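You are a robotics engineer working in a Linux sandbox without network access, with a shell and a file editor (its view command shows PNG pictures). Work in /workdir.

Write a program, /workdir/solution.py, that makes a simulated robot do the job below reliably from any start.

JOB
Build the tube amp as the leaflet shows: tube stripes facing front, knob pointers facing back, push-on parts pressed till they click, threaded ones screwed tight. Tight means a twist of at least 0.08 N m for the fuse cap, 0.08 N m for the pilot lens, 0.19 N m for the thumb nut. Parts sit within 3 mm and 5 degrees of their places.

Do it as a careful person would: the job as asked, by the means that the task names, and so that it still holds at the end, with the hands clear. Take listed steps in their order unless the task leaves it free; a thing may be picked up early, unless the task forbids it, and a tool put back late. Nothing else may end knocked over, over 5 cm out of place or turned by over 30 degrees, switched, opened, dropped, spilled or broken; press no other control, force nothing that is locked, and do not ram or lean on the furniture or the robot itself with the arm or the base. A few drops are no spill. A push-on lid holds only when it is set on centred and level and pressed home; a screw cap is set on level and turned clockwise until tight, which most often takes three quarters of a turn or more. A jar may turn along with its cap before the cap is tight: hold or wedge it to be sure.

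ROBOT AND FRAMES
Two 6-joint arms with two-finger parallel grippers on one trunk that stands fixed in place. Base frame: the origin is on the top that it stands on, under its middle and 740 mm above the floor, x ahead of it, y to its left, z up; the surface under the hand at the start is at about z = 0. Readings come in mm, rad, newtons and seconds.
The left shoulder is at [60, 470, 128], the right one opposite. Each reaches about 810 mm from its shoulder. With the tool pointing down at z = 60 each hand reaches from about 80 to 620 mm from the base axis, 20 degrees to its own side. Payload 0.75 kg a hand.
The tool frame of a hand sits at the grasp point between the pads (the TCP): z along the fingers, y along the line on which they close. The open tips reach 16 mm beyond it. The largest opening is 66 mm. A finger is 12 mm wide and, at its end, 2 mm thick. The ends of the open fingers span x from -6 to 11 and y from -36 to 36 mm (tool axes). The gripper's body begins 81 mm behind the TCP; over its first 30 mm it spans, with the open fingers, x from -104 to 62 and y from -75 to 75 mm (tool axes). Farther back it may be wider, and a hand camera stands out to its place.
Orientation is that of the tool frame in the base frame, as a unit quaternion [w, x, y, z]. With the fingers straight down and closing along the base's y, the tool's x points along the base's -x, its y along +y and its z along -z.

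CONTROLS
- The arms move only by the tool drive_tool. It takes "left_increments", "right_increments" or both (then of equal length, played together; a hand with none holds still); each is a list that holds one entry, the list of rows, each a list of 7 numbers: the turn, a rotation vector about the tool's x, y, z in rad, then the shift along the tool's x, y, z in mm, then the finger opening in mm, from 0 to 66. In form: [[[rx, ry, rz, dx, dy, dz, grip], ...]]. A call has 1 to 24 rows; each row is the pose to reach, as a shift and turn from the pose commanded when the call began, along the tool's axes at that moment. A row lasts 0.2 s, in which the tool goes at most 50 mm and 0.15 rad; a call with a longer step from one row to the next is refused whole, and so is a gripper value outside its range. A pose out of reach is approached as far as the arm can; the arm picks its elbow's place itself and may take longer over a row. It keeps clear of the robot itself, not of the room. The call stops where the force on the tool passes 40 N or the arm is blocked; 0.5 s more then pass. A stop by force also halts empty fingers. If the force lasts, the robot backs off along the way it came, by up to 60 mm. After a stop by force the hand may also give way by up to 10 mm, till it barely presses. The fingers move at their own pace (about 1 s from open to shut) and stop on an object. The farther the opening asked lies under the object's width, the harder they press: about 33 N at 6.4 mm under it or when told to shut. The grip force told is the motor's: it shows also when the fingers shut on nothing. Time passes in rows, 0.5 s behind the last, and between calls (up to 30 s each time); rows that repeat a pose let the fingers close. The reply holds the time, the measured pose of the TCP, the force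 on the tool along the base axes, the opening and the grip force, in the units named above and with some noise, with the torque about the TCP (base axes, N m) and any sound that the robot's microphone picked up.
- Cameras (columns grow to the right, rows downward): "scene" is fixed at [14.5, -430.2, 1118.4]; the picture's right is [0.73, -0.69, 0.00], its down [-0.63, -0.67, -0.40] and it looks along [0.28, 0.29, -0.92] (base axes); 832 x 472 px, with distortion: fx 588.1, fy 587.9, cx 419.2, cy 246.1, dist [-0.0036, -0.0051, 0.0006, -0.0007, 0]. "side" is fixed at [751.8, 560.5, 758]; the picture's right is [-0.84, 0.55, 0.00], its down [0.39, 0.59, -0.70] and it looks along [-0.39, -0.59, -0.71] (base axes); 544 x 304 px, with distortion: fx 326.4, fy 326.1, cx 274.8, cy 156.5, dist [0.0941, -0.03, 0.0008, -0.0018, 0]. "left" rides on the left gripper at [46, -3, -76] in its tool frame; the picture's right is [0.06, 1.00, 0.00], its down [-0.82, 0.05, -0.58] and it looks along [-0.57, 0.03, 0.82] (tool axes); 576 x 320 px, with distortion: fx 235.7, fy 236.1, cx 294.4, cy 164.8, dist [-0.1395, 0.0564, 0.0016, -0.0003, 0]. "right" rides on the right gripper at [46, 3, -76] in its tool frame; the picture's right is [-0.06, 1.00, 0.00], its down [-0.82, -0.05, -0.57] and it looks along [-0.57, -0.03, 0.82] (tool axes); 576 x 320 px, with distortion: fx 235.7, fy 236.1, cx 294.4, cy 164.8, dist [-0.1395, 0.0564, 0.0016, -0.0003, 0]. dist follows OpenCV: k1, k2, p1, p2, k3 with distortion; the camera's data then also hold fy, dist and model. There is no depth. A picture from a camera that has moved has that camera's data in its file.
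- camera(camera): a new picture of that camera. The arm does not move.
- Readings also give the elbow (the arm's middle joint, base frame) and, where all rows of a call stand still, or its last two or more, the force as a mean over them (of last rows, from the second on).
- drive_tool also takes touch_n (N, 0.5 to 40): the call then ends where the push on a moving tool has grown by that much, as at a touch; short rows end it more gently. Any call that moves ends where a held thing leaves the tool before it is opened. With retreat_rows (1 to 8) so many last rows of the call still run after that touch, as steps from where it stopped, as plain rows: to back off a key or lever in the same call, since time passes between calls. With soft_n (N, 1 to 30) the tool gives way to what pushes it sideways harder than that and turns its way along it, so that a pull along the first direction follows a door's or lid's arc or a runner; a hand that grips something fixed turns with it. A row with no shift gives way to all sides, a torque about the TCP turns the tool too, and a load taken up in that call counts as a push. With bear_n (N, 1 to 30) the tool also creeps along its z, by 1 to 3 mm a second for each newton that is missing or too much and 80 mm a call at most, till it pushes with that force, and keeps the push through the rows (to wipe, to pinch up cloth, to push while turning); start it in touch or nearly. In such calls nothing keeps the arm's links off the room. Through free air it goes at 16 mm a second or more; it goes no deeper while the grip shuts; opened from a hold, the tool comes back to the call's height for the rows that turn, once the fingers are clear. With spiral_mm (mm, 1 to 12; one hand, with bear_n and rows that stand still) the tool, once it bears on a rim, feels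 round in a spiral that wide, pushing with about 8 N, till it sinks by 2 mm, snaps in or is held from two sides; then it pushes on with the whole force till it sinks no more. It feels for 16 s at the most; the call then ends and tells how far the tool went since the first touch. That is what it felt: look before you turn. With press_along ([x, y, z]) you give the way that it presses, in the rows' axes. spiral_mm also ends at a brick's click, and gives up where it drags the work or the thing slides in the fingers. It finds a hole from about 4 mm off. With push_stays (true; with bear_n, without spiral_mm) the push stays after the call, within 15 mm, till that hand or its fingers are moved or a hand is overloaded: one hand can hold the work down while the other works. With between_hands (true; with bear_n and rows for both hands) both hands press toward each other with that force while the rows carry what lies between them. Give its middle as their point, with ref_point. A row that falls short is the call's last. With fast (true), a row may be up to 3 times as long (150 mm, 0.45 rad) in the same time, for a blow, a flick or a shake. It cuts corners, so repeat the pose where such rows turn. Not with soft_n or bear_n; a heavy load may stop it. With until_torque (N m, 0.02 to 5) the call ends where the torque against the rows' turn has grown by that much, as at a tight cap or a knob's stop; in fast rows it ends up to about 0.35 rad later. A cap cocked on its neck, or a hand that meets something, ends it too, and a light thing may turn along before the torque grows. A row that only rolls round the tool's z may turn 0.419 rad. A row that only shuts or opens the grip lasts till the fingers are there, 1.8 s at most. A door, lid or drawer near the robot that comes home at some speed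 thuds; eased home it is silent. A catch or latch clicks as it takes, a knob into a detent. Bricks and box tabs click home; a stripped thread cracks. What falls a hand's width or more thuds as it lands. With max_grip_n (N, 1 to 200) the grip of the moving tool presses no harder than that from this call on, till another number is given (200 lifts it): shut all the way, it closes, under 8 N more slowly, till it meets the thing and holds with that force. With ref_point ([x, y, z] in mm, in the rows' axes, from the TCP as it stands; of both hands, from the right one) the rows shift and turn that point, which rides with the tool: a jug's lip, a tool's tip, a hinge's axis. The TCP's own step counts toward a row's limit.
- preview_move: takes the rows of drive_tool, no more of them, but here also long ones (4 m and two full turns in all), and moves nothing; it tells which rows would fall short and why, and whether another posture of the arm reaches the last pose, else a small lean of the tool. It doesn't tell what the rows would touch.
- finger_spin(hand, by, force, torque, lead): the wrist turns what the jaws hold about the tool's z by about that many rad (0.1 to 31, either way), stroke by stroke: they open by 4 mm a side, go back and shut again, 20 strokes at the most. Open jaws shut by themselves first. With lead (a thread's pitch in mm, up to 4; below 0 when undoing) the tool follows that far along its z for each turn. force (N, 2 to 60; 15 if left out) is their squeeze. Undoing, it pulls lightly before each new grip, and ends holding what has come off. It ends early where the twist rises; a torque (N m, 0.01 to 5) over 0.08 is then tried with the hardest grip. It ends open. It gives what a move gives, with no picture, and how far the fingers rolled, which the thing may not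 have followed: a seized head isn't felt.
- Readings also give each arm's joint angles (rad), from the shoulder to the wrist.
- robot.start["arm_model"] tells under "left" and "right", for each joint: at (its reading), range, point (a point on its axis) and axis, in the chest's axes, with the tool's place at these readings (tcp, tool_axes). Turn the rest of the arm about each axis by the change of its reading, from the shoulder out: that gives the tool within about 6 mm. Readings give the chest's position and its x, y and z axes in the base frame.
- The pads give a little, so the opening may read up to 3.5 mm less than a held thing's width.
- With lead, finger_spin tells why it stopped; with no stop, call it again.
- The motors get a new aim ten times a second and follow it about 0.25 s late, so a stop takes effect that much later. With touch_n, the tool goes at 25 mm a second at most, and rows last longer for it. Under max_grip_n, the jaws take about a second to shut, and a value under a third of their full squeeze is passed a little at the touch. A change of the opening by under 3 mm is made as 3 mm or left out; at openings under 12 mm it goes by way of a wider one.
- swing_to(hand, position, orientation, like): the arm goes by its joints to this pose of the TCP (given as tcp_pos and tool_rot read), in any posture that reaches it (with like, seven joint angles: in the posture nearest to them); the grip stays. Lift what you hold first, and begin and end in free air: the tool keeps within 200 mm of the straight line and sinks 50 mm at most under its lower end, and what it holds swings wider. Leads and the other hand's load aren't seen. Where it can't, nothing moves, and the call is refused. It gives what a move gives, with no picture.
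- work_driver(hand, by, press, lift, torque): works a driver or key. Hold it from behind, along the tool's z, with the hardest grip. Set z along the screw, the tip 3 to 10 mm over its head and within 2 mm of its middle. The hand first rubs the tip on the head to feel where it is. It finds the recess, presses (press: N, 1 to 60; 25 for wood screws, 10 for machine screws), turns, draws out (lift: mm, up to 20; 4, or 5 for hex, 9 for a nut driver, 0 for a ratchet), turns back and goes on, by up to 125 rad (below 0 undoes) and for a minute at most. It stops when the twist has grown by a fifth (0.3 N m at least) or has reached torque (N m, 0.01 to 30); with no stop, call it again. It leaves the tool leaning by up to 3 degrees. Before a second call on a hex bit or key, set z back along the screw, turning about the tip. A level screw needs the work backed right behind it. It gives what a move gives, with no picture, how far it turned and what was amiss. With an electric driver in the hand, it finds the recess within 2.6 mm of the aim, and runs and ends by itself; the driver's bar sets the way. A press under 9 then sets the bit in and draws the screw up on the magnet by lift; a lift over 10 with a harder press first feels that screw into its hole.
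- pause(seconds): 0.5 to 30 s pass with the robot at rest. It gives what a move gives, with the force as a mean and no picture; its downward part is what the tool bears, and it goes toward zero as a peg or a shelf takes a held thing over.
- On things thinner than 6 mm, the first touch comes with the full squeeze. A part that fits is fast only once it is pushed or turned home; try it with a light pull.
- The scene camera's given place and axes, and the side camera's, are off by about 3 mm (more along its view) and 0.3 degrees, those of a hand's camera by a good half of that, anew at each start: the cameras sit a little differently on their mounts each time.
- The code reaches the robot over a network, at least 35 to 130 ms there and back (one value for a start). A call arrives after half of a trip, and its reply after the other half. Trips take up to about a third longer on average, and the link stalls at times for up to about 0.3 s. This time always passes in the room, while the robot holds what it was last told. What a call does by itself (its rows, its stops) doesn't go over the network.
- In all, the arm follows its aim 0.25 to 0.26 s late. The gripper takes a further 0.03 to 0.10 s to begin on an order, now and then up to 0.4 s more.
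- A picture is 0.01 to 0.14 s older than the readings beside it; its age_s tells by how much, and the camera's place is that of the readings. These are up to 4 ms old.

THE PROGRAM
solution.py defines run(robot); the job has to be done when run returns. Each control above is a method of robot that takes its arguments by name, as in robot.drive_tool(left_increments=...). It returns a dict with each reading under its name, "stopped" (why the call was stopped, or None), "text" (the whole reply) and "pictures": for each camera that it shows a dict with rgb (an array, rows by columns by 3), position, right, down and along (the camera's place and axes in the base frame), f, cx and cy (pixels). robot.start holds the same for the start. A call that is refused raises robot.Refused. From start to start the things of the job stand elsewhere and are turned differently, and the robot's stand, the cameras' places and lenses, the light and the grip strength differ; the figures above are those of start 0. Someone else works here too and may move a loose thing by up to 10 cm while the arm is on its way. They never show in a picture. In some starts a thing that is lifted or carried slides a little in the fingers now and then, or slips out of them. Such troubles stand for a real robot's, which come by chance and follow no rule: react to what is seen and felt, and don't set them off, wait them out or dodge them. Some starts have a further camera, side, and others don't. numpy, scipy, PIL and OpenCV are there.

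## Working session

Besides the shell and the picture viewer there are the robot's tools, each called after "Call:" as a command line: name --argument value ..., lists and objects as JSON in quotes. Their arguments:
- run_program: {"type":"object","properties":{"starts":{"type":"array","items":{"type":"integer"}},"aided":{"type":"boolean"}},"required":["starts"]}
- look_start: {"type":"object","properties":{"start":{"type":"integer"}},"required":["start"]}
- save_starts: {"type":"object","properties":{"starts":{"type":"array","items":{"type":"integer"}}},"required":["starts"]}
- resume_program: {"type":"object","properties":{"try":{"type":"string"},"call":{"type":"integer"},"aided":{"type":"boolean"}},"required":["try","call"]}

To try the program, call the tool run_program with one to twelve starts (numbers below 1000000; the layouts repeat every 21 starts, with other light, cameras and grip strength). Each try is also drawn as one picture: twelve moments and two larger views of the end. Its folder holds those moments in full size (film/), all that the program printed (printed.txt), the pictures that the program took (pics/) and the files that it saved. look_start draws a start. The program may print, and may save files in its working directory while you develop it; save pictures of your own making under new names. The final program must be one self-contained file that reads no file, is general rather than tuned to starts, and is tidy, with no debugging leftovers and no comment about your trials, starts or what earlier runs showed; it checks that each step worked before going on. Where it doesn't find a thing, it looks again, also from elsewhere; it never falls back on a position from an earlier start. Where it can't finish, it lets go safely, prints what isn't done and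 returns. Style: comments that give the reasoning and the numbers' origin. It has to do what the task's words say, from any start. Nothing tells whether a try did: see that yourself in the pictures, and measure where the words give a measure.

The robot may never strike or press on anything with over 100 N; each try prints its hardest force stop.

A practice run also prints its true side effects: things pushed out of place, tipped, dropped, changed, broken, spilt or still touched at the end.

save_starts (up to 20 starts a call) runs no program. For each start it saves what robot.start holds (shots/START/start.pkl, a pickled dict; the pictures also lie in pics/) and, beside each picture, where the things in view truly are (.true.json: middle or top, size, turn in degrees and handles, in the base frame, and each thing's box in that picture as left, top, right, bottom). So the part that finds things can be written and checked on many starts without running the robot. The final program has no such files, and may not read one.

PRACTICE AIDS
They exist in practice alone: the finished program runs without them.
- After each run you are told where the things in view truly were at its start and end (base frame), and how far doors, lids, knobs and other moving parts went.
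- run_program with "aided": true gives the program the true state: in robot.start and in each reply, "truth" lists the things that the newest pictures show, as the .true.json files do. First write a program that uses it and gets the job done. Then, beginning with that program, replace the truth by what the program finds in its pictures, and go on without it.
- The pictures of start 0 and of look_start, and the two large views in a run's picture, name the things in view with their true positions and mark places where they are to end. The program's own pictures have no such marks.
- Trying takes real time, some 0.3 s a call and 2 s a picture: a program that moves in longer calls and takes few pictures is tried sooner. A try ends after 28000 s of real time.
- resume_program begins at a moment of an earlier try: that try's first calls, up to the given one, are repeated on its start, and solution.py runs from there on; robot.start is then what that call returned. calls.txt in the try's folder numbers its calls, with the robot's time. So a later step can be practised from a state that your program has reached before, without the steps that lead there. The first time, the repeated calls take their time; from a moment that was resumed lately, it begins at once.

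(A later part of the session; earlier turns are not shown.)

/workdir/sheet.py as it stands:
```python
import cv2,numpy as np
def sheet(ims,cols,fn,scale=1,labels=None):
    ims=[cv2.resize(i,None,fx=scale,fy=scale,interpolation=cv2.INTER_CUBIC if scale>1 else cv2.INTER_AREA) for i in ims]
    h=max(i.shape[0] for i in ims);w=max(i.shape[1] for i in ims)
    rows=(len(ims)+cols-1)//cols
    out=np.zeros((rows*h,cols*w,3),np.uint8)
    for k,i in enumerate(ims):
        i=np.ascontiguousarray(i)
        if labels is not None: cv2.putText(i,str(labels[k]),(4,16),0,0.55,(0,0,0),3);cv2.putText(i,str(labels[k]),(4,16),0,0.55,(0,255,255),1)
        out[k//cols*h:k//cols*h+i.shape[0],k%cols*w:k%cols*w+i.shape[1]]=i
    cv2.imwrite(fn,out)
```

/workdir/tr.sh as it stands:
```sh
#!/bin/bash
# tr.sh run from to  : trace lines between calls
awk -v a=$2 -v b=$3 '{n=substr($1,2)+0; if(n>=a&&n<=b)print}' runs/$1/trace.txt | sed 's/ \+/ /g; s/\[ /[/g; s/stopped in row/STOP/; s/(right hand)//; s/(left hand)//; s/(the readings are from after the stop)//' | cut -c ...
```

```bash
cd /workdir && ./tr.sh 043_start196 724 760 190 | grep -v "  look"; echo; ./tr.sh 043_start196 804 850 170 | grep -v "  look" | cut -c1-150
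```

```text
[724] l creep>move_to 3 t1552 p[-103.7 -65.5 167. ] w28.7 F[-5.7 4.5 1.6] Tz-0.00/0.06 
[725] l creep>move_to 3 t1553 p[-104. -64.8 165.8] w28.7 F[3.5 -2.8 3.4] Tz0.07/-0.18 
[726] l creep>move_to 3 t1554 p[-104.6 -65.6 163.3] w28.7 F[5.1 -4.4 2.2] Tz0.07/-0.19 
[727] l lower>move_to 13 t1558 p[-103.8 -63.7 131.8] w28.7 F[2.1 -1. 3.6] Tz0.04/-0.17 
[728] look l tracked
[728] SIGHT True 0.90 moved [-0.3 -0. -0. 0.1 -0.1 0.2] TRUE-est [-0.2 0.4 0.1] tilt 1/1
[729] l creep>move_to 4 t1559 p[-102.9 -64.5 126.9] w28.7 F[2.3 -1.1 2. ] Tz-0.00/0.04 
[730] l creep>move_to 3 t1561 p[-104.3 -66.3 124.6] w28.7 F[2.1 -1.7 2.3] Tz-0.06/-0.15 
[731] l creep>move_to 3 t1562 p[-104. -65.8 123.5] w28.7 F[2.8 0. 5.9] Tz0.04/-0.16 
[732] l creep>move_to 3 t1563 p[-104.2 -65.7 123.5] w28.7 F[-6.6 6.8 1.9] Tz-0.03/0.05 
[733] l sink>feel_for_hole 2 {'bear_n': 8, 'spiral_mm': 2, 'press_along': [0.74, -0.01, 0.67]} t1566 p[-104.7 -64. 123.3] w28.6 F[-4.7 2.6 -1.2] Tz-0.01/0.15 the left tool went since the fir
[734] l set_in>relax 1 t1567 p[-105.1 -63.5 124.9] w28.6 F[-3.5 3.4 -2.6] Tz0.00/0.16 
[735] l set_in>move_to 16 t1571 p[-106.4 -63.8 182.8] w28.6 F[-0.3 0.2 -5.8] Tz-0.06/0.15 
[736] look l tracked
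[736] SIGHT True 0.95 moved [1.8 0.2 0. -0.4 1.8 0.1] TRUE-est [-0.3 2.3 -1.1] tilt 1/1
[737] l lower>move_to 5 t1573 p[-103.6 -66.9 178.7] w28.6 F[2.6 -3.1 2.2] Tz-0.04/0.09 
[738] look l tracked
[738] SIGHT True 0.86 moved [0.8 0.4 0. -0.7 2.1 -0.9] TRUE-est [0. 0.6 -0.2] tilt 0/1
[739] l creep>move_to 4 t1575 p[-103.4 -66. 176.9] w28.6 F[1.7 -1.5 3.5] Tz0.01/-0.11 
[740] l creep>move_to 3 t1576 p[-103.7 -66.3 173.3] w28.6 F[2. -1.3 3.4] Tz0.06/-0.18 
[741] l creep>move_to 3 t1577 p[-104.1 -66. 170.7] w28.6 F[0.2 -2.2 3.7] Tz0.05/0.00 
[742] l creep>move_to 3 t1578 p[-104.2 -66.6 168.7] w28.6 F[1.3 -1.1 3.6] Tz-0.09/-0.11 
[743] l creep>move_to 3 t1580 p[-103.5 -65.6 165.9] w28.6 F[0.1 1.5 2.3] Tz-0.03/-0.11 
[744] l creep>move_to 3 t1581 p[-103.4 -66.7 163.6] w28.6 F[2.7 -3.2 3.6] Tz0.03/-0.08 
[745] l lower>move_to 13 t1584 p[-105.3 -66.8 130.6] w28.6 F[2.3 -1.7 3.7] Tz0.08/-0.19 
[746] look l tracked
[746] SIGHT True 0.88 moved [0.2 0.2 0. -0.2 0.6 -0.1] TRUE-est [-0.5 0.9 -0.6] tilt 0/0
[747] l creep>move_to 4 t1586 p[-104.2 -65.4 126.3] w28.6 F[1.9 -1.3 3.8] Tz0.04/0.03 
[748] l creep>move_to 3 t1587 p[-102.1 -65.6 123.3] w28.6 F[-4.1 3.6 2.7] Tz-0.00/0.18 
[749] l creep>move_to 3 t1588 p[-103.7 -65.1 123.3] w28.6 F[-2.3 1.8 5.8] Tz-0.01/-0.10 
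[750] l creep>move_to 3 t1589 p[-103.8 -65.1 123.3] w28.6 F[-6.6 4.4 4.7] Tz-0.12/0.13 
[751] l sink>feel_for_hole 2 {'bear_n': 8, 'spiral_mm': 3, 'press_along': [0.76, -0.01, 0.65]} t1594 p[-100.9 -68.9 116.3] w28.5 F[1. 0.1 1. ] Tz0.05/0.06 the left tool went since the first 
[752] l lower>move_to 3 t1595 p[-102.6 -67.3 117.6] w28.5 F[-13. 11.3 -2. ] Tz-0.16/0.18 
[753] l set_in>lower 6 t1597 p[-103.2 -64.1 115.7] w28.5 F[-10.9 11.1 6.7] Tz-0.16/0.07 
[753] SET_IN rel[0.6 1.6 2.4] tilt0.2 yaw100
[754] l push_on>press 11 t1600 p[-103.3 -63.7 115.2] w28.5 F[-1.8 1.9 19.1] Tz-0.15/-0.22 
[755] l push_on>press 7 t1602 p[-103.4 -63.5 114.7] w28.5 F[2.9 -3.8 24.4] Tz-0.13/-0.25 heard: pop
[756] l push_on>press 5 t1603 p[-102.6 -65.3 113.7] w28.5 F[-0.3 -0.1 23.4] Tz-0.24/-0.10 heard: snap
[757] l push_on>press 4 t1605 p[-102.5 -65.3 113.6] w28.6 F[-0.8 0.7 33.8] Tz-0.31/-0.14 
[758] l push_on>press 4 t1606 p[-102.4 -67.5 98.9] w28.6 F[4.3 -3.9 34.8] Tz-0.21/-0.21 
[759] l press>relax 8 t1608 p[-102.6 -67.2 98.6] w28.5 F[-6. 4.6 -2.4] Tz-0.10/0.18 
[759] PRESS False rel[1.5 -3.4 -14.9] tilt2.0 yaw99
[760] l open_and_rise>set_fingers 1 t1609 p[-102.9 -66.8 99.5] w38.5 F[-3.7 3.4 -1.9] Tz0.04/-0.13 

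[804] l pick>move_to 12 t1700 p[-104.3 -62.2 181.2] w28.5 F[-11.2 10.7 -4.5] Tz-0.00/0.06 heard: pop
[805] l set_in>travel 2 t1701 p[-105.2 -62.7 179.8] w28.5 F[14.8 -13.9 4.3] Tz0.00/-0.10 
[806] look l tracked
[806] SIGHT True 0.96 moved [0.5 -0.3 -0. -0.4 0.9 0.1] TRUE-est [-0.2 0.2 0.5] tilt 0/1
[807] l lower>move_to 3 t1702 p[-102.2 -62. 176. ] w28.5 F[13.8 -13.3 3.6] Tz0.01/-0.03 
[808] look l tracked
[808] SIGHT True 0.95 moved [0.1 -0.2 -0. -0.2 0.3 0.2] TRUE-est [-0.5 1.3 0.3] tilt 1/0
[809] l creep>move_to 3 t1704 p[-103.3 -62.6 172.4] w28.5 F[7.2 -6.9 0.6] Tz0.00/-0.02 
[810] l creep>move_to 3 t1705 p[-103.9 -62.8 172.8] w28.5 F[-7.2 7.6 -3.8] Tz-0.02/-0.06 
[811] l creep>move_to 3 t1706 p[-104.2 -63. 174.7] w28.5 F[-8.4 9.3 -2.7] Tz-0.00/0.06 
[812] l creep>move_to 3 t1708 p[-104.3 -61.7 170.3] w28.5 F[-8.1 9.2 -3.4] Tz0.05/0.04 
[813] l creep>move_to 3 t1709 p[-103.2 -61.5 170.1] w28.5 F[-1.9 1.3 -1.7] Tz0.04/0.05 
[814] l creep>move_to 3 t1710 p[-104.2 -63. 166. ] w28.5 F[11.9 -11. 2.8] Tz-0.05/-0.04 
[815] l creep>move_to 3 t1711 p[-104.2 -63.4 161.7] w28.5 F[9.9 -9.4 1.7] Tz-0.01/-0.06 
[816] l lower>move_to 12 t1714 p[-103.9 -62.2 135.7] w28.5 F[1.5 -1.2 4.4] Tz0.01/-0.07 
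[817] look l tracked
[817] SIGHT True 0.99 moved [-0.1 -0.1 -0. -0.1 0.2 0.3] TRUE-est [-0. 0.4 -0.5] tilt 1/0
[818] l creep>move_to 4 t1716 p[-103.2 -62. 127.6] w28.5 F[-6.4 5.3 -0.3] Tz0.05/0.04 
[819] l creep>move_to 3 t1717 p[-104.4 -62.5 126.6] w28.5 F[5.9 -6.1 -0.2] Tz-0.02/-0.08 
[820] l creep>move_to 3 t1718 p[-104.8 -62.3 124.7] w28.5 F[10.7 -12. 4.3] Tz-0.01/-0.05 
[821] l creep>move_to 3 t1720 p[-104.7 -62.3 124.8] w28.5 F[2.4 -0.7 0.6] Tz-0.02/0.04 
[822] l creep>move_to 3 t1721 p[-104.5 -62.3 124.9] w28.5 F[-1.1 1.8 3.7] Tz0.05/0.05 
[823] l sink>feel_for_hole 2 {'bear_n': 8, 'spiral_mm': 1.5, 'press_along': [0.51, 0.0, 0.86]} t1738 p[-104.8 -62.7 123.7] w28.5 F[11.3 -9.7 14.1] Tz-
[824] l set_in>relax 1 t1739 p[-103.7 -62.9 123.7] w28.5 F[0.7 0.9 6.6] Tz-0.02/0.14 
[825] l set_in>move_to 16 t1742 p[-102. -64.3 170.3] w28.5 F[-5.5 5.7 -5.3] Tz-0.03/0.07 
[826] look l tracked
[826] SIGHT True 0.98 moved [-0.3 0.5 -0. -0.7 0.1 1. ] TRUE-est [-0.1 0.6 -0.1] tilt 0/0
[826] SET_IN TROUBLE the shield has levered another part out
[826] FILL TROUBLE the shield has levered another part out
[826] PRINT Trouble: the shield has levered another part out.
[827] l empty_hands>relax 1 t1744 p[-102.1 -64.1 170.8] w28.5 F[-0.4 0.9 0.8] Tz0.02/-0.10 
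[828] l lift_clear>move_to 2 t1745 p[-101.5 -63.9 177.9] w28.5 F[-12.2 11.8 -5. ] Tz0.06/0.03 
[829] l set_in>travel 2 t1746 p[-103.5 -61.7 179.7] w28.5 F[-13.2 12.3 -5. ] Tz0.04/0.05 
[830] look l tracked
[830] SIGHT True 0.99 moved [-0.1 0.2 -0. -0.2 0.2 0.3] TRUE-est [-0.3 0.3 -0.3] tilt 0/0
[831] l lower>move_to 3 t1747 p[-104.8 -61.2 176.8] w28.5 F[10.9 -10.4 4.4] Tz-0.03/-0.08 
[832] look l tracked
[832] SIGHT True 0.99 moved [0. 0.1 0. -0.1 0.2 0.2] TRUE-est [-0.6 0.9 -0.5] tilt 1/0
[833] l creep>move_to 3 t1749 p[-104.8 -61.4 170.3] w28.5 F[12.1 -10.3 3.7] Tz0.02/-0.05 
[834] l creep>move_to 3 t1750 p[-104.3 -62.4 166.4] w28.5 F[11.8 -11.2 2.3] Tz-0.01/-0.07 
[835] l creep>move_to 3 t1751 p[-104.7 -62.5 162.9] w28.5 F[9.1 -9.7 1.1] Tz0.01/-0.09 
[836] l lower>move_to 12 t1754 p[-104.2 -61.6 133.5] w28.5 F[-3.5 3.1 0. ] Tz0.03/0.05 
[837] look l tracked
[837] SIGHT True 0.94 moved [-0.1 0.1 -0. -0.1 0.1 0.2] TRUE-est [0.1 0.4 -0.2] tilt 1/1
[838] l creep>move_to 4 t1756 p[-102.8 -62.4 128.7] w28.5 F[-8.9 8.5 -2.8] Tz-0.02/0.06 
[839] l creep>move_to 3 t1757 p[-105.2 -61.7 126.3] w28.5 F[2.9 -2.5 3.8] Tz0.03/-0.06 
[840] l creep>move_to 3 t1758 p[-103.6 -63. 123.8] w28.5 F[-7.1 7. -0.5] Tz0.01/0.03 
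[841] l creep>move_to 3 t1760 p[-103.9 -61.6 123.1] w28.5 F[-0.7 2. 4.4] Tz-0.07/-0.03 
[842] l creep>move_to 3 t1761 p[-104.1 -61.4 120.8] w28.5 F[0.8 -1.5 4.1] Tz-0.01/-0.09 
[843] l creep>move_to 3 t1762 p[-104. -61.1 117.4] w28.5 F[2.5 -1.3 4.2] Tz-0.09/-0.03 
[844] l lower>move_to 2 t1763 p[-104. -61.3 117.2] w28.5 F[-13.1 10.3 -2.6] Tz-0.08/0.08 
[845] l set_in>lower 6 t1765 p[-104. -61.2 115.8] w28.5 F[-1.5 -0.3 11.6] Tz-0.10/-0.04 
[845] SET_IN rel[0.3 0.8 1.9] tilt0.1 yaw97
[846] l open_and_rise>set_fingers 1 t1766 p[-106. -64. 105.9] w38.5 F[0.9 -0.6 2.8] Tz-0.07/0.01 
[847] l open_and_rise>move_to 5 t1767 p[-107.1 -65. 131.8] w38.5 F[3.1 -3.4 -3.5] Tz0.04/-0.03 
[848] l park>travel 20 t1772 p[-7.9 -556. 302.4] w38.5 F[5.8 -0.1 3.9] Tz0.04/-0.03 
[849] l park>travel 10 t1774 p[176.2 -608.7 301.5] w38.5 F[4.9 1.7 5.2] Tz-0.01/0.00 
[850] PLAN_PRESS right tilt 20
```

```bash
cd /workdir && ./tr.sh 043_start196 858 1039 170 | grep -v "  look\|travel\|MATCH\|creep" | cut -c1-150
```

```text
[858] r press_on_top>set_fingers 1 t1796 p[-99.2 -57.5 141.3] w30.6 F[-9.1 -10.2 -1.9] Tz-0.03/0.02 
[858] SEAT 8 shield
[862] look l 
[864] look l 
[864] EXAMINE shield v2 [162, 14, 100]
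[864] INSPECT shield@[382. 166. 23.] ax[72. -69. -0.] TRUE-est [0.4 0.5 0.2] tilt 91/90
[864] PLAN shield left cost 3.2 tilt 30/60 at [-2.2 0.1 41.2] to seat stroke 0.2
[866] look l tracked
[869] look l 
[869] EXAMINE capacitor v2 [148, 1, 100]
[872] look l 
[872] EXAMINE capacitor v3 [152, 3, 100]
[876] look l tracked
[876] EXAMINE capacitor v4 [156, 5, 100]
[876] INSPECT capacitor@[451. 171. 23.] ax[90. -43. -0.] TRUE-est [0.5 0.7 -0.6] tilt 90/90
[876] PLAN shield left cost 3.3 tilt 30/60 at [-2.2 0.1 41.2] to seat stroke 0.2
[878] look l 
[878] SIGHT True 0.94 moved [-1.7 3.6 0.3 0.2 -0.3 1.6] TRUE-est [0.3 0.6 0. ] tilt 91/91
[879] l grip>move_to 1 t1856 p[-35.2 -207.7 59. ] w38.5 F[2.9 -2.9 2.9] Tz-0.04/0.02 
[880] l grip>move_to 5 t1857 p[-34.5 -208.4 30. ] w38.5 F[2. -3.1 3.4] Tz-0.07/0.04 
[881] l grip>set_fingers 1 t1858 p[-34.6 -208.2 29.2] w28.4 F[-0.2 0.7 5.4] Tz0.01/-0.02 
[882] l pick>move_to 4 t1860 p[-33.5 -209.4 42. ] w28.4 F[-0.8 0.8 -5.2] Tz0.00/-0.04 
[885] look l tracked
[885] SIGHT True 0.84 moved [-0.9 -0.1 0. -0.1 0.6 -1. ] TRUE-est [-0.3 0.8 0.1] tilt 1/0
[886] l lower>move_to 4 t1867 p[-107.1 -65.6 167.3] w28.4 F[3.2 -0.9 4.5] Tz-0.04/-0.01 
[887] look l tracked
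[887] SIGHT True 0.82 moved [-0.1 -0.2 -0. -0. 0.5 -0.1] TRUE-est [-1.1 0.7 0.1] tilt 0/0
[894] l sink>feel_for_hole 2 {'bear_n': 8, 'spiral_mm': 1.5, 'press_along': [0.87, 0.0, 0.49]} t1892 p[-106.8 -65.4 167. ] w28.4 F[11.1 -9.7 14.5] Tz0
[895] l set_in>relax 1 t1893 p[-106.5 -65.2 167.2] w28.4 F[-5.9 2.4 4.8] Tz0.04/0.19 
[896] l set_in>move_to 3 t1894 p[-106. -68.2 168.2] w28.4 F[-8.6 6.8 -2. ] Tz0.01/0.14 
[897] look l tracked
[897] SIGHT True 0.89 moved [0.7 -0.2 0. 0. 0.6 0.3] TRUE-est [-0.9 0.4 0.2] tilt 2/2
[898] l lower>move_to 3 t1896 p[-106.5 -65.4 167.2] w28.4 F[1.1 -1. 4.1] Tz0.03/-0.17 
[899] look l tracked
[899] SIGHT True 0.86 moved [-0.5 0.2 -0. -0.1 -0.1 -0.1] TRUE-est [-0.3 0.8 -0. ] tilt 1/1
[905] l sink>feel_for_hole 2 {'bear_n': 8, 'spiral_mm': 2, 'press_along': [0.87, 0.0, 0.48]} t1919 p[-106.3 -64.3 166.7] w28.4 F[11.7 -9.7 15.4] Tz0.1
[906] l set_in>relax 1 t1920 p[-106.3 -64.3 166.7] w28.4 F[-7.2 0.5 6.4] Tz-0.01/0.22 
[907] l set_in>move_to 3 t1921 p[-106. -66.3 168.3] w28.4 F[-6.5 1.3 0. ] Tz0.03/0.20 heard: pop
[908] look l tracked
[908] SIGHT True 0.84 moved [-1.8 0.6 0. -0.5 -1. 0.3] TRUE-est [-0.8 0.5 -0.3] tilt 1/0
[908] SET_IN TROUBLE the shield has levered another part out
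[908] FILL TROUBLE the shield has levered another part out
[908] PRINT Trouble: the shield has levered another part out.
[909] l empty_hands>relax 1 t1922 p[-107.3 -67.1 169. ] w28.4 F[-14. 7.1 1.2] Tz-0.04/0.20 
[912] look l 
[912] SIGHT True 0.97 moved [0.3 0.4 0.3 0.1 -0.1 0.3] TRUE-est [-0.7 0.8 -0.9] tilt 91/91
[913] l empty_hands>set_in 1 t1929 p[-37.1 -211.6 29. ] w28.4 F[14. -9.9 3.2] Tz0.08/-0.07 
[914] l empty_hands>set_in 4 t1931 p[-36.6 -211. 29.4] w28.4 F[9.7 -4.1 6. ] Tz0.03/-0.14 
[914] SET_IN rel[-1.2 3.1 -1. ] tilt0.2 yaw0
[915] l open_and_rise>set_fingers 1 t1932 p[-33.7 -205.7 28.7] w38.4 F[1.5 -1.5 -0.7] Tz-0.02/0.00 
[916] l open_and_rise>move_to 5 t1933 p[-29.9 -202.1 57.4] w38.4 F[-1.4 1.5 -5.2] Tz-0.02/-0.02 
[919] PLAN_PRESS right tilt 20
[922] r press_on_top>move_to 5 t1952 p[-102.6 -60.4 136.1] w9.3 F[10.8 14.9 5.1] Tz0.02/-0.02 
[923] r press_on_top>settle 2 t1953 p[-102.1 -59.9 136.1] w9.3 F[10.3 15.3 4.9] Tz0.01/-0.07 
[924] r press_on_top>move_to 4 t1954 p[-102.5 -60.1 135.8] w9.3 F[8. 11.1 7.6] Tz-0.06/0.02 
[925] r press_on_top>press 19 t1959 p[-101.5 -60.2 133.6] w9.3 F[5.8 8.8 30.7] Tz-0.05/-0.03 heard: snap
[926] r press>relax 4 t1960 p[-101.6 -59.7 134.4] w9.3 F[5.2 8. 9.4] Tz0.00/-0.06 
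[926] PRESS True 
[927] r press_on_top>move_to 3 t1961 p[-100.5 -57.4 141.2] w9.3 F[-10.6 -13.4 -3.9] Tz-0.04/0.03 
[928] r press_on_top>set_fingers 1 t1962 p[-101.1 -58.1 141.2] w31.4 F[3. 4.3 3.4] Tz0.00/-0.01 
[928] SEAT 8 shield
[932] look l 
[934] look l 
[934] EXAMINE shield v2 [165, 12, 100]
[934] INSPECT shield@[381. 166. 24.] ax[72. -70. -0.] TRUE-est [0.3 0.9 -0.7] tilt 91/90
[934] PLAN shield left cost 3.7 tilt 30/60 at [-2.2 0.2 51.2] to seat stroke 0.0
[936] look l 
[939] look l 
[939] EXAMINE capacitor v2 [156, 3, 100]
[941] look l 
[941] EXAMINE capacitor v3 [158, 4, 100]
[944] look l 
[944] EXAMINE capacitor v4 [157, 1, 100]
[944] INSPECT capacitor@[451. 171. 23.] ax[90. -43. -0.] TRUE-est [0.3 1. -0.7] tilt 90/90
[944] PLAN shield left cost 3.7 tilt 30/60 at [-2.2 0.2 51.2] to seat stroke 0.0
[947] look l 
[947] SIGHT True 0.93 moved [-1.4 3.3 0.4 -0. -0.5 1. ] TRUE-est [0.3 1.3 -0.7] tilt 91/91
[948] l grip>move_to 1 t2018 p[-41. -201.6 59.2] w38.4 F[14.3 -14.8 -1.3] Tz-0.05/0.01 
[949] l grip>move_to 5 t2020 p[-42.4 -201.5 50.3] w38.4 F[-8. 13.4 19.2] Tz0.09/0.10 
[950] l grip>settle 3 t2021 p[-43.2 -201.3 49.5] w38.4 F[-5. 5.5 -1.7] Tz0.03/-0.01 STOP 3 : the force on the tool passed its limit at 48 N 
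[950] FILL TROUBLE the left arm was stopped: STOP 3 : the force on the tool passed its limit at 48 N ; the commanded pose is now the measured one
[950] PRINT Trouble: the left arm was stopped: STOP 3 : the force on the tool passed its limit at 48 N ; the commanded pose is now the measured one.
[953] SEAT 8 shield
[956] look l 
[959] look l tracked
[959] EXAMINE shield v2 [160, 17, 100]
[959] INSPECT shield@[381. 166. 23.] ax[72. -69. -0.] TRUE-est [0.7 0.9 -0.2] tilt 91/90
[959] PLAN shield left cost 5.2 tilt 30/60 at [-2.2 0.2 51.2] to seat stroke 0.0
[962] look l 
[966] look l 
[966] EXAMINE capacitor v2 [157, 2, 100]
[968] look l 
[968] EXAMINE capacitor v3 [158, 2, 100]
[971] look l tracked
[971] EXAMINE capacitor v4 [159, 2, 100]
[971] INSPECT capacitor@[451. 172. 23.] ax[90. -43. -0.] TRUE-est [0.4 0.5 -0.6] tilt 90/90
[971] PLAN shield left cost 5.2 tilt 30/60 at [-2.2 0.2 51.2] to seat stroke 0.0
[974] look l 
[974] SIGHT True 0.78 moved [-2.7 -0.9 0.5 0.6 -0.9 0.4] TRUE-est [0.6 1.3 -0.2] tilt 91/91
[975] l grip>move_to 1 t2090 p[-41.9 -200.4 61.8] w38.4 F[4.9 -4.8 2.8] Tz-0.08/0.03 
[976] l grip>move_to 5 t2092 p[-41.7 -201. 52.5] w38.4 F[-5.5 6.3 -2.4] Tz0.07/-0.02 STOP 3 : the force on the tool passed its limit at 40 N 
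[976] FILL TROUBLE the left arm was stopped: STOP 3 : the force on the tool passed its limit at 40 N ; the commanded pose is now the measured one
[976] PRINT Trouble: the left arm was stopped: STOP 3 : the force on the tool passed its limit at 40 N ; the commanded pose is now the measured one.
[979] SEAT 8 shield
[982] look l tracked
[985] look l tracked
[985] EXAMINE shield v2 [154, 63, 100]
[985] INSPECT shield@[459. 3. 87.] ax[0. -0. 100.] TRUE-est [-0.8 0.7 -0.5] tilt 0/0
[985] PLAN shield left cost 0.9 tilt 30/30 at [0.4 1.2 37.8] to seat stroke 0.2
[987] look l 
[987] SIGHT True 0.91 moved [0.1 -0.5 0. 0.1 0.3 0. ] TRUE-est [-0.6 0.5 -0.5] tilt 0/0
[988] l grip>move_to 1 t2119 p[-104.6 -60. 134.8] w38.4 F[8.5 -13.4 2.5] Tz0.07/0.05 
[989] l grip>move_to 6 t2121 p[-104.8 -59.5 104.4] w38.4 F[2.3 -2.6 3.8] Tz-0.05/0.12 
[990] l grip>settle 2 t2122 p[-104.4 -59.3 99.3] w38.4 F[4.3 -6. 2.4] Tz-0.03/0.10 
[991] l grip>settle 2 t2122 p[-104.1 -59.9 100.1] w38.4 F[-1.8 2.7 -3.1] Tz-0.00/-0.09 
[992] l grip>settle 2 t2124 p[-103.6 -58.5 102.5] w38.4 F[1.3 -3.4 -2.4] Tz0.03/0.09 
[993] l grip>set_fingers 1 t2124 p[-105.3 -59.7 102.8] w29.1 F[1.8 -4.4 0.6] Tz0.10/0.08 
[994] l pick>move_to 12 t2127 p[-106.1 -60.3 169.9] w29.1 F[-3.9 7.1 -4.6] Tz0.01/-0.07 heard: pop
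[996] look l 
[996] SIGHT True 0.96 moved [-0.6 -1. 0. -0.5 -0.4 0.2] TRUE-est [0. 0.3 0.2] tilt 1/1
[997] l lower>move_to 2 t2130 p[-103.5 -61. 166.2] w29.1 F[5.3 -7.7 3.9] Tz0.06/0.05 
[998] look l 
[998] SIGHT True 0.93 moved [-0.1 -0.2 0. -0.5 -0.1 0.5] TRUE-est [-0.3 1.1 0.4] tilt 1/1
[1004] l lower>move_to 12 t2139 p[-105. -59.2 125.4] w29.1 F[1.2 -1.9 4.1] Tz0.01/0.06 
[1005] look l 
[1005] SIGHT True 0.92 moved [-0. -0.1 0. -0.4 0. 0.5] TRUE-est [0.1 0.8 0.1] tilt 1/1
[1011] l lower>move_to 3 t2147 p[-104.7 -60.3 104.7] w29.1 F[-0.6 -1.1 3.6] Tz-0.12/0.14 
[1012] l set_in>lower 6 t2149 p[-105.9 -59.4 103.8] w29.1 F[-8.8 10.3 6.8] Tz0.01/-0.06 
[1013] l set_in>relax 2 t2150 p[-105.9 -59.3 103.8] w29.1 F[-4.8 5.9 -0.1] Tz-0.01/-0.05 
[1014] l set_in>move_to 18 t2154 p[-107.4 -59.5 164.7] w29.1 F[-5.8 9.1 -4.6] Tz-0.01/-0.05 
[1015] look l 
[1015] SIGHT True 0.91 moved [0. 0.1 0. -0.4 0.1 0.6] TRUE-est [-0.2 1. 0.1] tilt 1/1
[1015] SET_IN TROUBLE the shield has levered another part out
[1015] FILL TROUBLE the shield has levered another part out
[1015] PRINT Trouble: the shield has levered another part out.
[1016] l empty_hands>relax 1 t2155 p[-107.6 -59.4 165.1] w29.1 F[-0.4 0.1 -1.1] Tz-0.01/0.02 
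[1017] l lift_clear>move_to 1 t2156 p[-107.6 -59.4 169.6] w29.1 F[-7.7 12.6 -4.3] Tz-0.06/-0.01 
[1019] look l 
[1019] SIGHT True 0.91 moved [0.2 -0.1 -0. -0.3 0.2 0.3] TRUE-est [-0.2 0.3 -0.3] tilt 1/1
[1020] l lower>move_to 2 t2158 p[-105.1 -59.3 165.2] w29.1 F[9. -15.4 2.8] Tz0.02/0.11 
[1021] look l 
[1021] SIGHT True 0.92 moved [0. 0. -0. -0.2 0.1 0.2] TRUE-est [0. 0.7 -0.9] tilt 0/0
[1026] l lower>move_to 11 t2167 p[-106.8 -59.5 128.8] w29.1 F[2.2 -1.8 4.6] Tz-0.03/0.11 
[1027] look l 
[1027] SIGHT True 0.95 moved [-0.1 -0. 0. -0.1 -0.1 0.1] TRUE-est [0.5 0.9 -0.2] tilt 1/1
[1033] l sink>feel_for_hole 2 {'bear_n': 8, 'spiral_mm': 1.5, 'press_along': [0.49, -0.0, 0.87]} t2179 p[-103.8 -59.8 103.7] w28.7 F[-1.6 2.4 1.2] Tz-
[1034] l set_in>lower 6 t2180 p[-105. -60.2 103.4] w28.7 F[-4. 4.4 3.5] Tz0.05/-0.02 
[1034] SET_IN rel[0.5 0.2 1.8] tilt0.2 yaw94
[1035] l open_and_rise>set_fingers 1 t2181 p[-104.5 -60.9 100.1] w38.7 F[-6.2 9.5 -0.7] Tz0.04/-0.12 
[1036] l open_and_rise>move_to 6 t2183 p[-105. -59.9 148.4] w38.7 F[5.1 -7.4 -1.1] Tz-0.03/0.02 
[1039] PLAN_PRESS TROUBLE no arm can press on the small tube
[1039] PLAN_PRESS left tilt 20
```

```bash
cd /workdir && sed -n 1,105p src/d_shapes.py; sed -n 142,169p src/d_shapes.py; cat t90.py
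```

```text
# ------------------------------------------------------------------------------------------------
# What the things look like
# ------------------------------------------------------------------------------------------------
# All sizes come from fitting these models to close hand-camera pictures taken from many sides.

class Printed:
    """A shape whose edges and dots lie on its top, so that the same ones show from anywhere above."""

    def __init__(self, edges, dots=()):
        self.edges, self.dots = np.vstack(edges), np.reshape(dots, (-1, 3))

    def marks(self, eye):
        return self.edges, self.dots

    def sketches(self, frames, eye):
        return frames, self.edges[::1 + len(self.edges) // 150], None


class Turned:
    """A shape that is round about its z. Its origin is the middle of its lower end."""

    def __init__(self, outline, rims, bends=(), glass=None, paints=(), mark=()):
        """Outline, rims and bends are pairs of z and radius. The outline bounds what is opaque, from the
        bottom up. Rims always show as edges; bends, the soft corners of a dome, only where the sight grazes
        them. Glass is a clear wall: z from, z to and radius. Paints are z, radius and colour of places on
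        the surface. The mark is the edges of a stripe or pointer."""
        self.outline = np.array(outline, float)
        self.height = self.outline[-1, 0]
        self.walls = [(*low, *high) for low, high in zip(self.outline, self.outline[1:]) if high[0] - low[0] > 1.4]
        if glass:
            self.walls.append((glass[0], glass[2], glass[1], glass[2]))
        self.rims, self.bends = (np.vstack([np.zeros((0, 7))] + [ring(0, 0, z, r, 0, int(8 + 2.4 * r)) for z, r in circles])
                                 for circles in (rims, bends))
        self.mark = np.vstack(mark) if mark else None
        spots = np.array([(r * np.cos(a), r * np.sin(a), z, PAINTS.index(paint))
                          for z, r, paint in paints for a in rad([-50, -25, 0, 25, 50])])
        # For searching: a fixed number of edge points and painted spots, as seen from every 10 degrees of height.
        self.edge_table, self.spot_table = [], []
        for angle in rad(np.arange(5, 180, 10)):
            eye = 300 * (np.sin(angle) * X + np.cos(angle) * Z) + self.height / 2 * Z
            edges, shown = self.marks(eye)[0], ~self.covers(spots[:, :3], eye)
            self.edge_table.append(edges[np.linspace(0, len(edges) - 1, 60).astype(int)])
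            self.spot_table.append(np.c_[spots[:, :3], np.where(shown, spots[:, 3], -1)])
        self.edge_table, self.spot_table = np.array(self.edge_table), np.array(self.spot_table)

    def facing(self, points, eye, dz):
        """Above zero where the wall dz higher than each point is turned toward the eye."""
        z, radius = points[:, 2] + dz, np.hypot(points[:, 0], points[:, 1])
        slope = (np.interp(z + 0.01, *self.outline.T) - np.interp(z - 0.01, *self.outline.T)) / 0.02
        return (np.c_[points[:, :2], -slope * radius] * (eye - points)).sum(1)

    def covers(self, points, eye):
        """Whether the shape hides these points of its own from the eye."""
        ray = points[..., None, :] + unit(eye - points)[..., None, :] * np.geomspace(1, 70, 16)[:, None]
        radius = np.interp(ray[..., 2], *self.outline.T, left=0, right=0)
        return (np.hypot(ray[..., 0], ray[..., 1]) < radius - 0.2).any(-1)

    def marks(self, eye):
        """The edges that an eye at this place sees, and no dots."""
        grazed = self.facing(self.bends[:, :3], eye, -0.1) * self.facing(self.bends[:, :3], eye, 0.1) < 0
        edges = [self.rims, self.bends[grazed]]
        for z0, r0, z1, r1 in self.walls:
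            graze = (r0 + (r1 - r0) / (z1 - z0) * (eye[2] - z0)) / np.hypot(*eye[:2])
            for side in (-1, 1) * int(abs(graze) < 1):
                a = np.arctan2(eye[1], eye[0]) + side * np.arccos(graze)
                out, count = np.array([np.cos(a), np.sin(a), 0]), int(np.ceil((z1 - z0) / 2.5))
                edges.append(line(r0 * out + z0 * Z, r1 * out + z1 * Z, 0, 2 * count + 1)[1::2])
        edges = np.vstack(edges)
        return edges[~self.covers(edges[:, :3], eye)], np.zeros((0, 3))

    def facing_mark(self, eyes):
        """The cosine of the angle at which these eyes see the mark: a pointer lies on the top, a stripe on the wall."""
        middle = self.mark[:, :3].mean(0)
        return unit(eyes - middle) @ (Z if middle[2] >= self.height else unit(middle * [1, 1, 0]))

    def sketches(self, frames, eye):
        """The frames turned to face the eye, and the tabled edges and spots for each."""
        x, y, z = np.einsum("ni,nij->jn", eye - place_of(frames), frames[:, :3, :3])
        row = np.minimum(np.arctan2(np.hypot(x, y), z - self.height / 2) // rad(10), 17).astype(int)
        return frames @ turn(Z, np.arctan2(y, x)), self.edge_table[row], self.spot_table[row]


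class Marked:
    """A turned shape together with its stripe or pointer, once it is known roughly where that is."""

    def __init__(self, shape):
        self.shape = shape

    def marks(self, eye):
        edges, dots = self.shape.marks(eye)
        return np.vstack([edges] + [self.shape.mark] * int(self.shape.facing_mark(eye) > 0.3)), dots


def rectangle(x, y, z, polarity=0, count=25, corner=6):
    """Edge points of a level rectangle with these half sides, without its corners."""
    corners = np.array([(-x, -y, z), (x, -y, z), (x, y, z), (-x, y, z)], float)
    return np.vstack([line(a + corner * unit(b - a), b - corner * unit(b - a), polarity, count)
                      for a, b in zip(corners, np.roll(corners, -1, 0))])


# The chassis's frame lies on the table under the middle octal socket; x runs to the right and y to the back.
PLATE = 56.0
FUSE_AT, LENS_AT = (-155.0, -82.0), (157.0, -82.0)
KNOBS_AT = [(x, -72.0) for x in (34.0, 73.0, 112.0)]
SMALL_AT = [(x, -60.0) for x in (-104.0, -58.0, -12.0)]
                       + [box((x - 6, x + 6), (-90, -30), (0, 20)) for x in (-65, 65)])

# The leaflet stands on a wedge, 422 wide, and leans back by 28 degrees. Its frame lies at the middle of its foot.
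LEAN = turn(Y, rad(28))
LEAFLET = Printed([moved_edges(LEAN, edges) for edges in (line((0, 205, 1), (0, -205, 1), -1, 60),
                                                          line((0, 211, 10), (0, 211, 200)), line((0, -211, 10), (0, -211, 200)))])
LEAFLET_BODY = box((0, 150), (-213, 213), (-80, 310)).moved(LEAN)


def octal_tube(height, base):
    """A big tube: spigot, base with its stripe, and in the glass a mica disc, the anode and a mirror dome."""
    dome = [(height - 8, 13.4), (height - 4, 11.2)]
    return Turned([(0, 4), (14, 4), (14, 15.8), (34, 15.8), (34, 4), (42, 4), (42, 13), (42.6, 13), (42.6, 7),
                   (height - 12.3, 7), (height - 12.3, 14.2), *dome, (height + 0.8, 0)],
                  [(14, 15.8), (34, 15.8), (42.6, 13), (42.6, 7), (height - 12.3, 14.2)], dome, (34, height - 11, 14.3),
                  [(20, 15.8, base), (28, 15.8, base), (52, 7, "dark"), (height - 22, 7, "dark")],
                  [line((3.1, -16.1, 17), (3.1, -16.1, 32), -1, 10), line((-3.1, -16.1, 32), (-3.1, -16.1, 17), -1, 10)])


GUARD_BODY, GUARD_PITCH = box((-118, 118), (-23, 23), (0, 8)), 12
LENS_DOME = [(20.3, 8.3), (22.7, 6.9), (24.1, 3.9)]
SMALL_DOME = [(46.4, 10), (50.8, 7.6)]
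CAN = [(0, 12.5), (1, 13.5), (75, 13.5), (76, 12.5)]
SHAPES = {
    "fuse cap": Turned([(0, 3), (21.3, 3), (21.3, 12.1), (35, 12.1)], [(0, 3), (21.3, 12.1), (35, 12.1)],
                       paints=[(2, 3, "glint"), (19, 3, "glint"), (28, 12.1, "grey"), (35, 6, "grey")]),
    "pilot lens": Turned([(0, 6), (7, 6), (7, 11.7), (18, 11.7), (18, 9.1), *LENS_DOME, (24.6, 0)],
                         [(0, 6), (7, 6), (7, 11.7), (18, 11.7), (18, 9.1)], LENS_DOME,
# the held part as estimated before (red) and after (green) each look
from lv import *
run=sys.argv[1];half=int(sys.argv[2]);L=looks(run);ims=[];cs=[int(a) for a in sys.argv[3:]];keys=sorted(L)
for c in cs:
    l=L[c];v=view_of(l);k=3;im=canvas(v,k);mark(im,v,apply(l['stands'][0][0],CHASSIS.edges[:,:3]),(0,255,255),k,r=0)
    for ll,col in((l,(0,0,255)),(L[keys[keys.index(c)+1]],(0,255,0))):
        for p in parts_of(ll):
            if p.hold is not None:
                fr=l['tool']@p.hold;e,_=p.shape.marks(apply(inv(fr),[v.eye])[0]);mark(im,v,apply(fr,e[:,:3]),col,k,r=1);core_=apply(fr,[p.kind.core*Z])[0]
    ims.append(crop(im,v,core_,half,k))
sheet(ims,min(len(cs),3),'v/a.png',1,[str(c) for c in cs])
```

```bash
cd /workdir && sed -n 120,250p src/c_view.py; cat lv.py
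```

```text
            best = np.take_along_axis(both, channel[..., None, None], 2)[:, :, 0]
            best /= norm(best, axis=-1, keepdims=True) + 0.02
            best[self.blocked] = best[[0, -1]] = best[:, [0, -1]] = 0
            self.known_slopes[blur] = best.astype(np.float16)  # dozens of views are kept at a time
        return self.known_slopes[blur]

    def agreement(self, slopes, uv, across, polarity):
        """About 1 for an edge point on a picture's edge of its direction, about 0 anywhere else."""
        slope = self.lookup(slopes, uv).astype(float)
        crossing = (slope * across).sum(-1)
        return np.where(polarity == 0, 2.75 * np.abs(crossing) - 1.75 * norm(slope, axis=-1), crossing * polarity)

    def find_edges(self, edges, reach):
        """Seeks each edge point across its edge, preferring near ones. Gives which were found, where, and the normals."""
        uv, across = self.normals(edges)
        steps = np.arange(-reach - 1, reach + 1.01, 0.5)
        grid = (uv[:, None] + steps[:, None] * across[:, None]).astype(np.float32)
        profile = cv2.remap(self.log, grid[..., 0], grid[..., 1], cv2.INTER_CUBIC, borderMode=cv2.BORDER_REPLICATE)
        change = profile[:, 2:] - profile[:, :-2]
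        strength = norm(change, axis=2) * (change.sum(2) * edges[:, 6:7] >= 0)
        before, here, after, steps = strength[:, :-2], strength[:, 1:-1], strength[:, 2:], steps[2:-2]
        score = np.where((here > before) & (here >= after), np.minimum(here, 0.25), 0) * np.exp(-0.85 * (steps / reach) ** 2)
        best = np.arange(len(edges)), score.argmax(1)
        fraction = 0.25 * (before[best] - after[best]) / np.minimum(before[best] - 2 * here[best] + after[best], -1e-6)
        found = score[best] > 0.035
        return found, (uv + (steps[best[1]] + fraction)[:, None] * across)[found], across[found]

    def find_dots(self, points, reach):
        """Seeks small dark dots. Gives which were found, and where."""
        grey = cv2.transform(self.log, np.full((1, 3), 1 / 3))
        darkness = cv2.GaussianBlur(grey, (0, 0), 2.2) - cv2.GaussianBlur(grey, (0, 0), 0.6)
        steps = np.arange(-reach, reach + 0.01, 0.25)
        offsets = np.stack(np.meshgrid(steps, steps), -1).reshape(-1, 2)
        grid = (self.project(points)[:, None] + offsets).astype(np.float32)
        values = cv2.remap(darkness, grid[..., 0], grid[..., 1], cv2.INTER_CUBIC)
        best = values.argmax(1)
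        found = (np.abs(offsets[best]).max(1) < reach) & (values.max(1) > 0.025)
        return found, grid[np.arange(len(points)), best][found]


def likeness(view, shape, frames, blur):
    """For each of a stack of poses: how well the shape's edges and paints agree with the picture, from 0
    to about 1, and what share of it is in the picture."""
    frames, edges, spots = shape.sketches(frames, view.eye)
    cameras = inv(frames) @ view.frame
    uv, across = view.normals(edges, cameras)
    shown = view.shows(uv)
    score = (view.agreement(view.slopes(blur), uv, across, edges[..., 6]) * shown).sum(-1) / (shown.sum(-1) + 1)
    if spots is not None:
        uv, paint = view.project(spots[..., :3], cameras), spots[..., 3].astype(int)
        counted = view.shows(uv) & (paint >= 0)
        right = (view.lookup(view.paints, uv) >> paint) % 2 == 1
        score = (0.15 + 0.85 * score) * (0.25 + 0.75 * ((right & counted).sum(-1) + 0.7) / (counted.sum(-1) + 1))
    return score, shown.mean(-1)


def robust_step(residuals, size, prior_offset, prior_weight, scale, noise=1.0):
    """One Gauss-Newton step for `size` unknowns with a prior, in which far-off residuals count little.
    residuals(step) gives pixels for a stack of steps. Returns the step and the information in the residuals."""
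    table = residuals(np.vstack([np.zeros(size), 1e-4 * np.eye(size)]))
    slope = (table[0] - table[1:]).T / 1e-4
    weight = 1 / (1 + (table[0] / scale) ** 2) / noise ** 2
    information = slope.T @ (slope * weight[:, None])
    return np.linalg.solve(information + prior_weight,
                           slope.T @ (weight * table[0]) - prior_weight @ prior_offset), information


@dataclass
class Fit:
    frame: np.ndarray
    information: np.ndarray  # what the picture alone tells on the frame's twist
    hits: int  # marks that lie on the picture's own
    share: float

    def alone(self, prior, covariance):
        """Takes the prior out of the fit again. Gives the twist that the picture alone speaks for, and its covariance."""
        noise = inv(self.information + 1e-3 * inv(covariance))
        return noise @ (self.information + inv(covariance)) @ twist_between(prior, self.frame), noise


def fit(view, shape, prior, covariance, solids=()):
    """Moves a shape from its prior pose till its edges and dots meet the picture's. None if too little of it is in view."""
    def visible(frame):
        edges, dots = shape.marks(apply(inv(frame), [view.eye])[0])
        places = apply(frame, dots)
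        near = norm(places - view.eye, axis=1) < 1.25 * view.focal[0]  # farther dots are under 2 px
        return edges[view.sees(apply(frame, edges[:, :3]), solids)], dots[near & view.sees(places, solids)]

    def cameras(frame, twists):
        return inv(nudged(frame, twists)) @ view.frame

    weight, (edges, dots) = inv(covariance), visible(prior)
    if len(edges) < 20:
        return None

    # The less is known, the more poses are drawn from the prior; each is also slid across the picture.
    some = edges[::1 + len(edges) // 200]
    draws = np.random.default_rng(0).multivariate_normal(np.zeros(6), covariance, 300)
    blur = np.median(np.std(view.project(some[:, :3], cameras(prior, draws[:30])), axis=0).max(-1))
    draws = np.vstack([np.zeros(6), draws[:int(np.clip(blur ** 2, 0, 300))]])
    reach = int(np.clip(2 * blur, 4, 12)) // 2 * 2
    slides, starts = np.mgrid[-reach:reach + 1:2, -reach:reach + 1:2].reshape(2, -1).T, []
    for draw, uv, across in zip(draws, *view.normals(some, cameras(prior, draws))):
        score = view.agreement(view.slopes(1.3), uv + slides[:, None], across, some[:, 6]).mean(-1)
        starts.append((score.max(), nudged(prior, draw), uv + slides[score.argmax()]))

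    fits = []
    for _, frame, wanted in sorted(starts, key=lambda start: -start[0])[:4]:
        step, _ = robust_step(lambda d: (wanted - view.project(some[:, :3], cameras(frame, d))).reshape(len(d), -1),
                              6, twist_between(prior, frame), weight, 1e3)
        frame = nudged(frame, step)
        for reach in (4, 3, 2, 2):
            edges, dots = visible(frame)
            if len(edges) < 20:
                break
            on_edge, edge_uv, across = view.find_edges(moved_edges(frame, edges), reach)
            on_dot, dot_uv = view.find_dots(apply(frame, dots), min(reach, 3)) if len(dots) else ([], np.zeros((0, 2)))

            def residuals(d):
                frames = cameras(frame, d)
                return np.hstack([((edge_uv - view.project(edges[on_edge, :3], frames)) * across).sum(-1),
                                  1.5 * (dot_uv - view.project(dots[on_dot], frames)).reshape(len(d), -1)])
            for _ in range(3):
                step, information = robust_step(residuals, 6, twist_between(prior, frame), weight, 0.3 * reach)
                frame = nudged(frame, step)
        else:
            hits = int((np.abs(residuals(np.zeros((1, 6)))) < 0.8).sum())
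            fits.append(Fit(frame, information, hits, hits / (len(edges) + 2 * len(dots))))
    return max(fits, key=lambda found: found.hits, default=None)


# lv.py run call [call...] : pictures of looks with the model drawn in
import sys,json,pickle,os
from dv import *
from sheet import sheet
from PIL import Image
def looks(run):
    d=pickle.load(open(f'runs/{run}/log.pkl','rb'));fs=[f for f in sorted(glob.glob(f'runs/{run}/pics/*.json'),key=lambda f:int(os.path.basename(f).split('_')[0])) if ('left' in f or 'right' in f) and '/000_' not in f and 'true' not in f]
    assert len(fs)>=len(d['log']),(len(fs),len(d['log']))
    for l,f in zip(d['log'],fs[len(fs)-len(d["log"]):]): l['file']=f
    return {l['call']:l for l in d['log']}
def view_of(l):
    pic=json.load(open(l['file']));pic['rgb']=np.array(Image.open(l['file'][:-4]+'png').convert('RGB'));v=View(pic,l['side']);a=l['arms'][l['side']=='right']
    v.frame=l['frame'];v.doubt=l['vdoubt'];v.rgb=pic['rgb'];v.block_fingers(inv(l['frame'])@l['tool'],l['width']);return v
def parts_of(l):
    out=[]
    for d in l['parts']:
        p=Part(KINDS[d['kind']],d['frame']);p.doubt=d['doubt'];p.hold=d['hold'];p.seat=d['seat'];out.append(p)
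        if d['marked']: p.shape=Marked(p.kind.shape)
    return out
def draw(l,k=2,half=None,over=True):
    v=view_of(l);im=canvas(v,k);P=parts_of(l)
    if over:
        for p in P:
            if norm(p.core-v.eye)<330: e,_=p.shape.marks(apply(inv(p.frame),[v.eye])[0]);mark(im,v,apply(p.frame,e[:,:3]),(0,255,0),k,r=0 if k<3 else 1)
        f=l['stands'][0][0];mark(im,v,apply(f,CHASSIS.edges[:,:3]),(0,255,255),k,r=0)
    if half: im=crop(im,v,l['tool'][:3,3]+10*l['tool'][:3,2] if not isinstance(half,tuple) else half[1],half if not isinstance(half,tuple) else half[0],k)
    return im
if __name__=='__main__':
    L=looks(sys.argv[1]);half=int(sys.argv[2]);cs=[int(a) for a in sys.argv[3:]];k=3 if half and half<70 else 2 if half else 1
    sheet([draw(L[c],k if half else 2,half) for c in cs],min(len(cs),4 if half else 2),'v/a.png',1 if half else .7,[str(c) for c in cs])
```

```bash
cd /workdir && python3 t90.py 043_start209 70 883 885 930 972 974 1022
```

```text
(no output)
```

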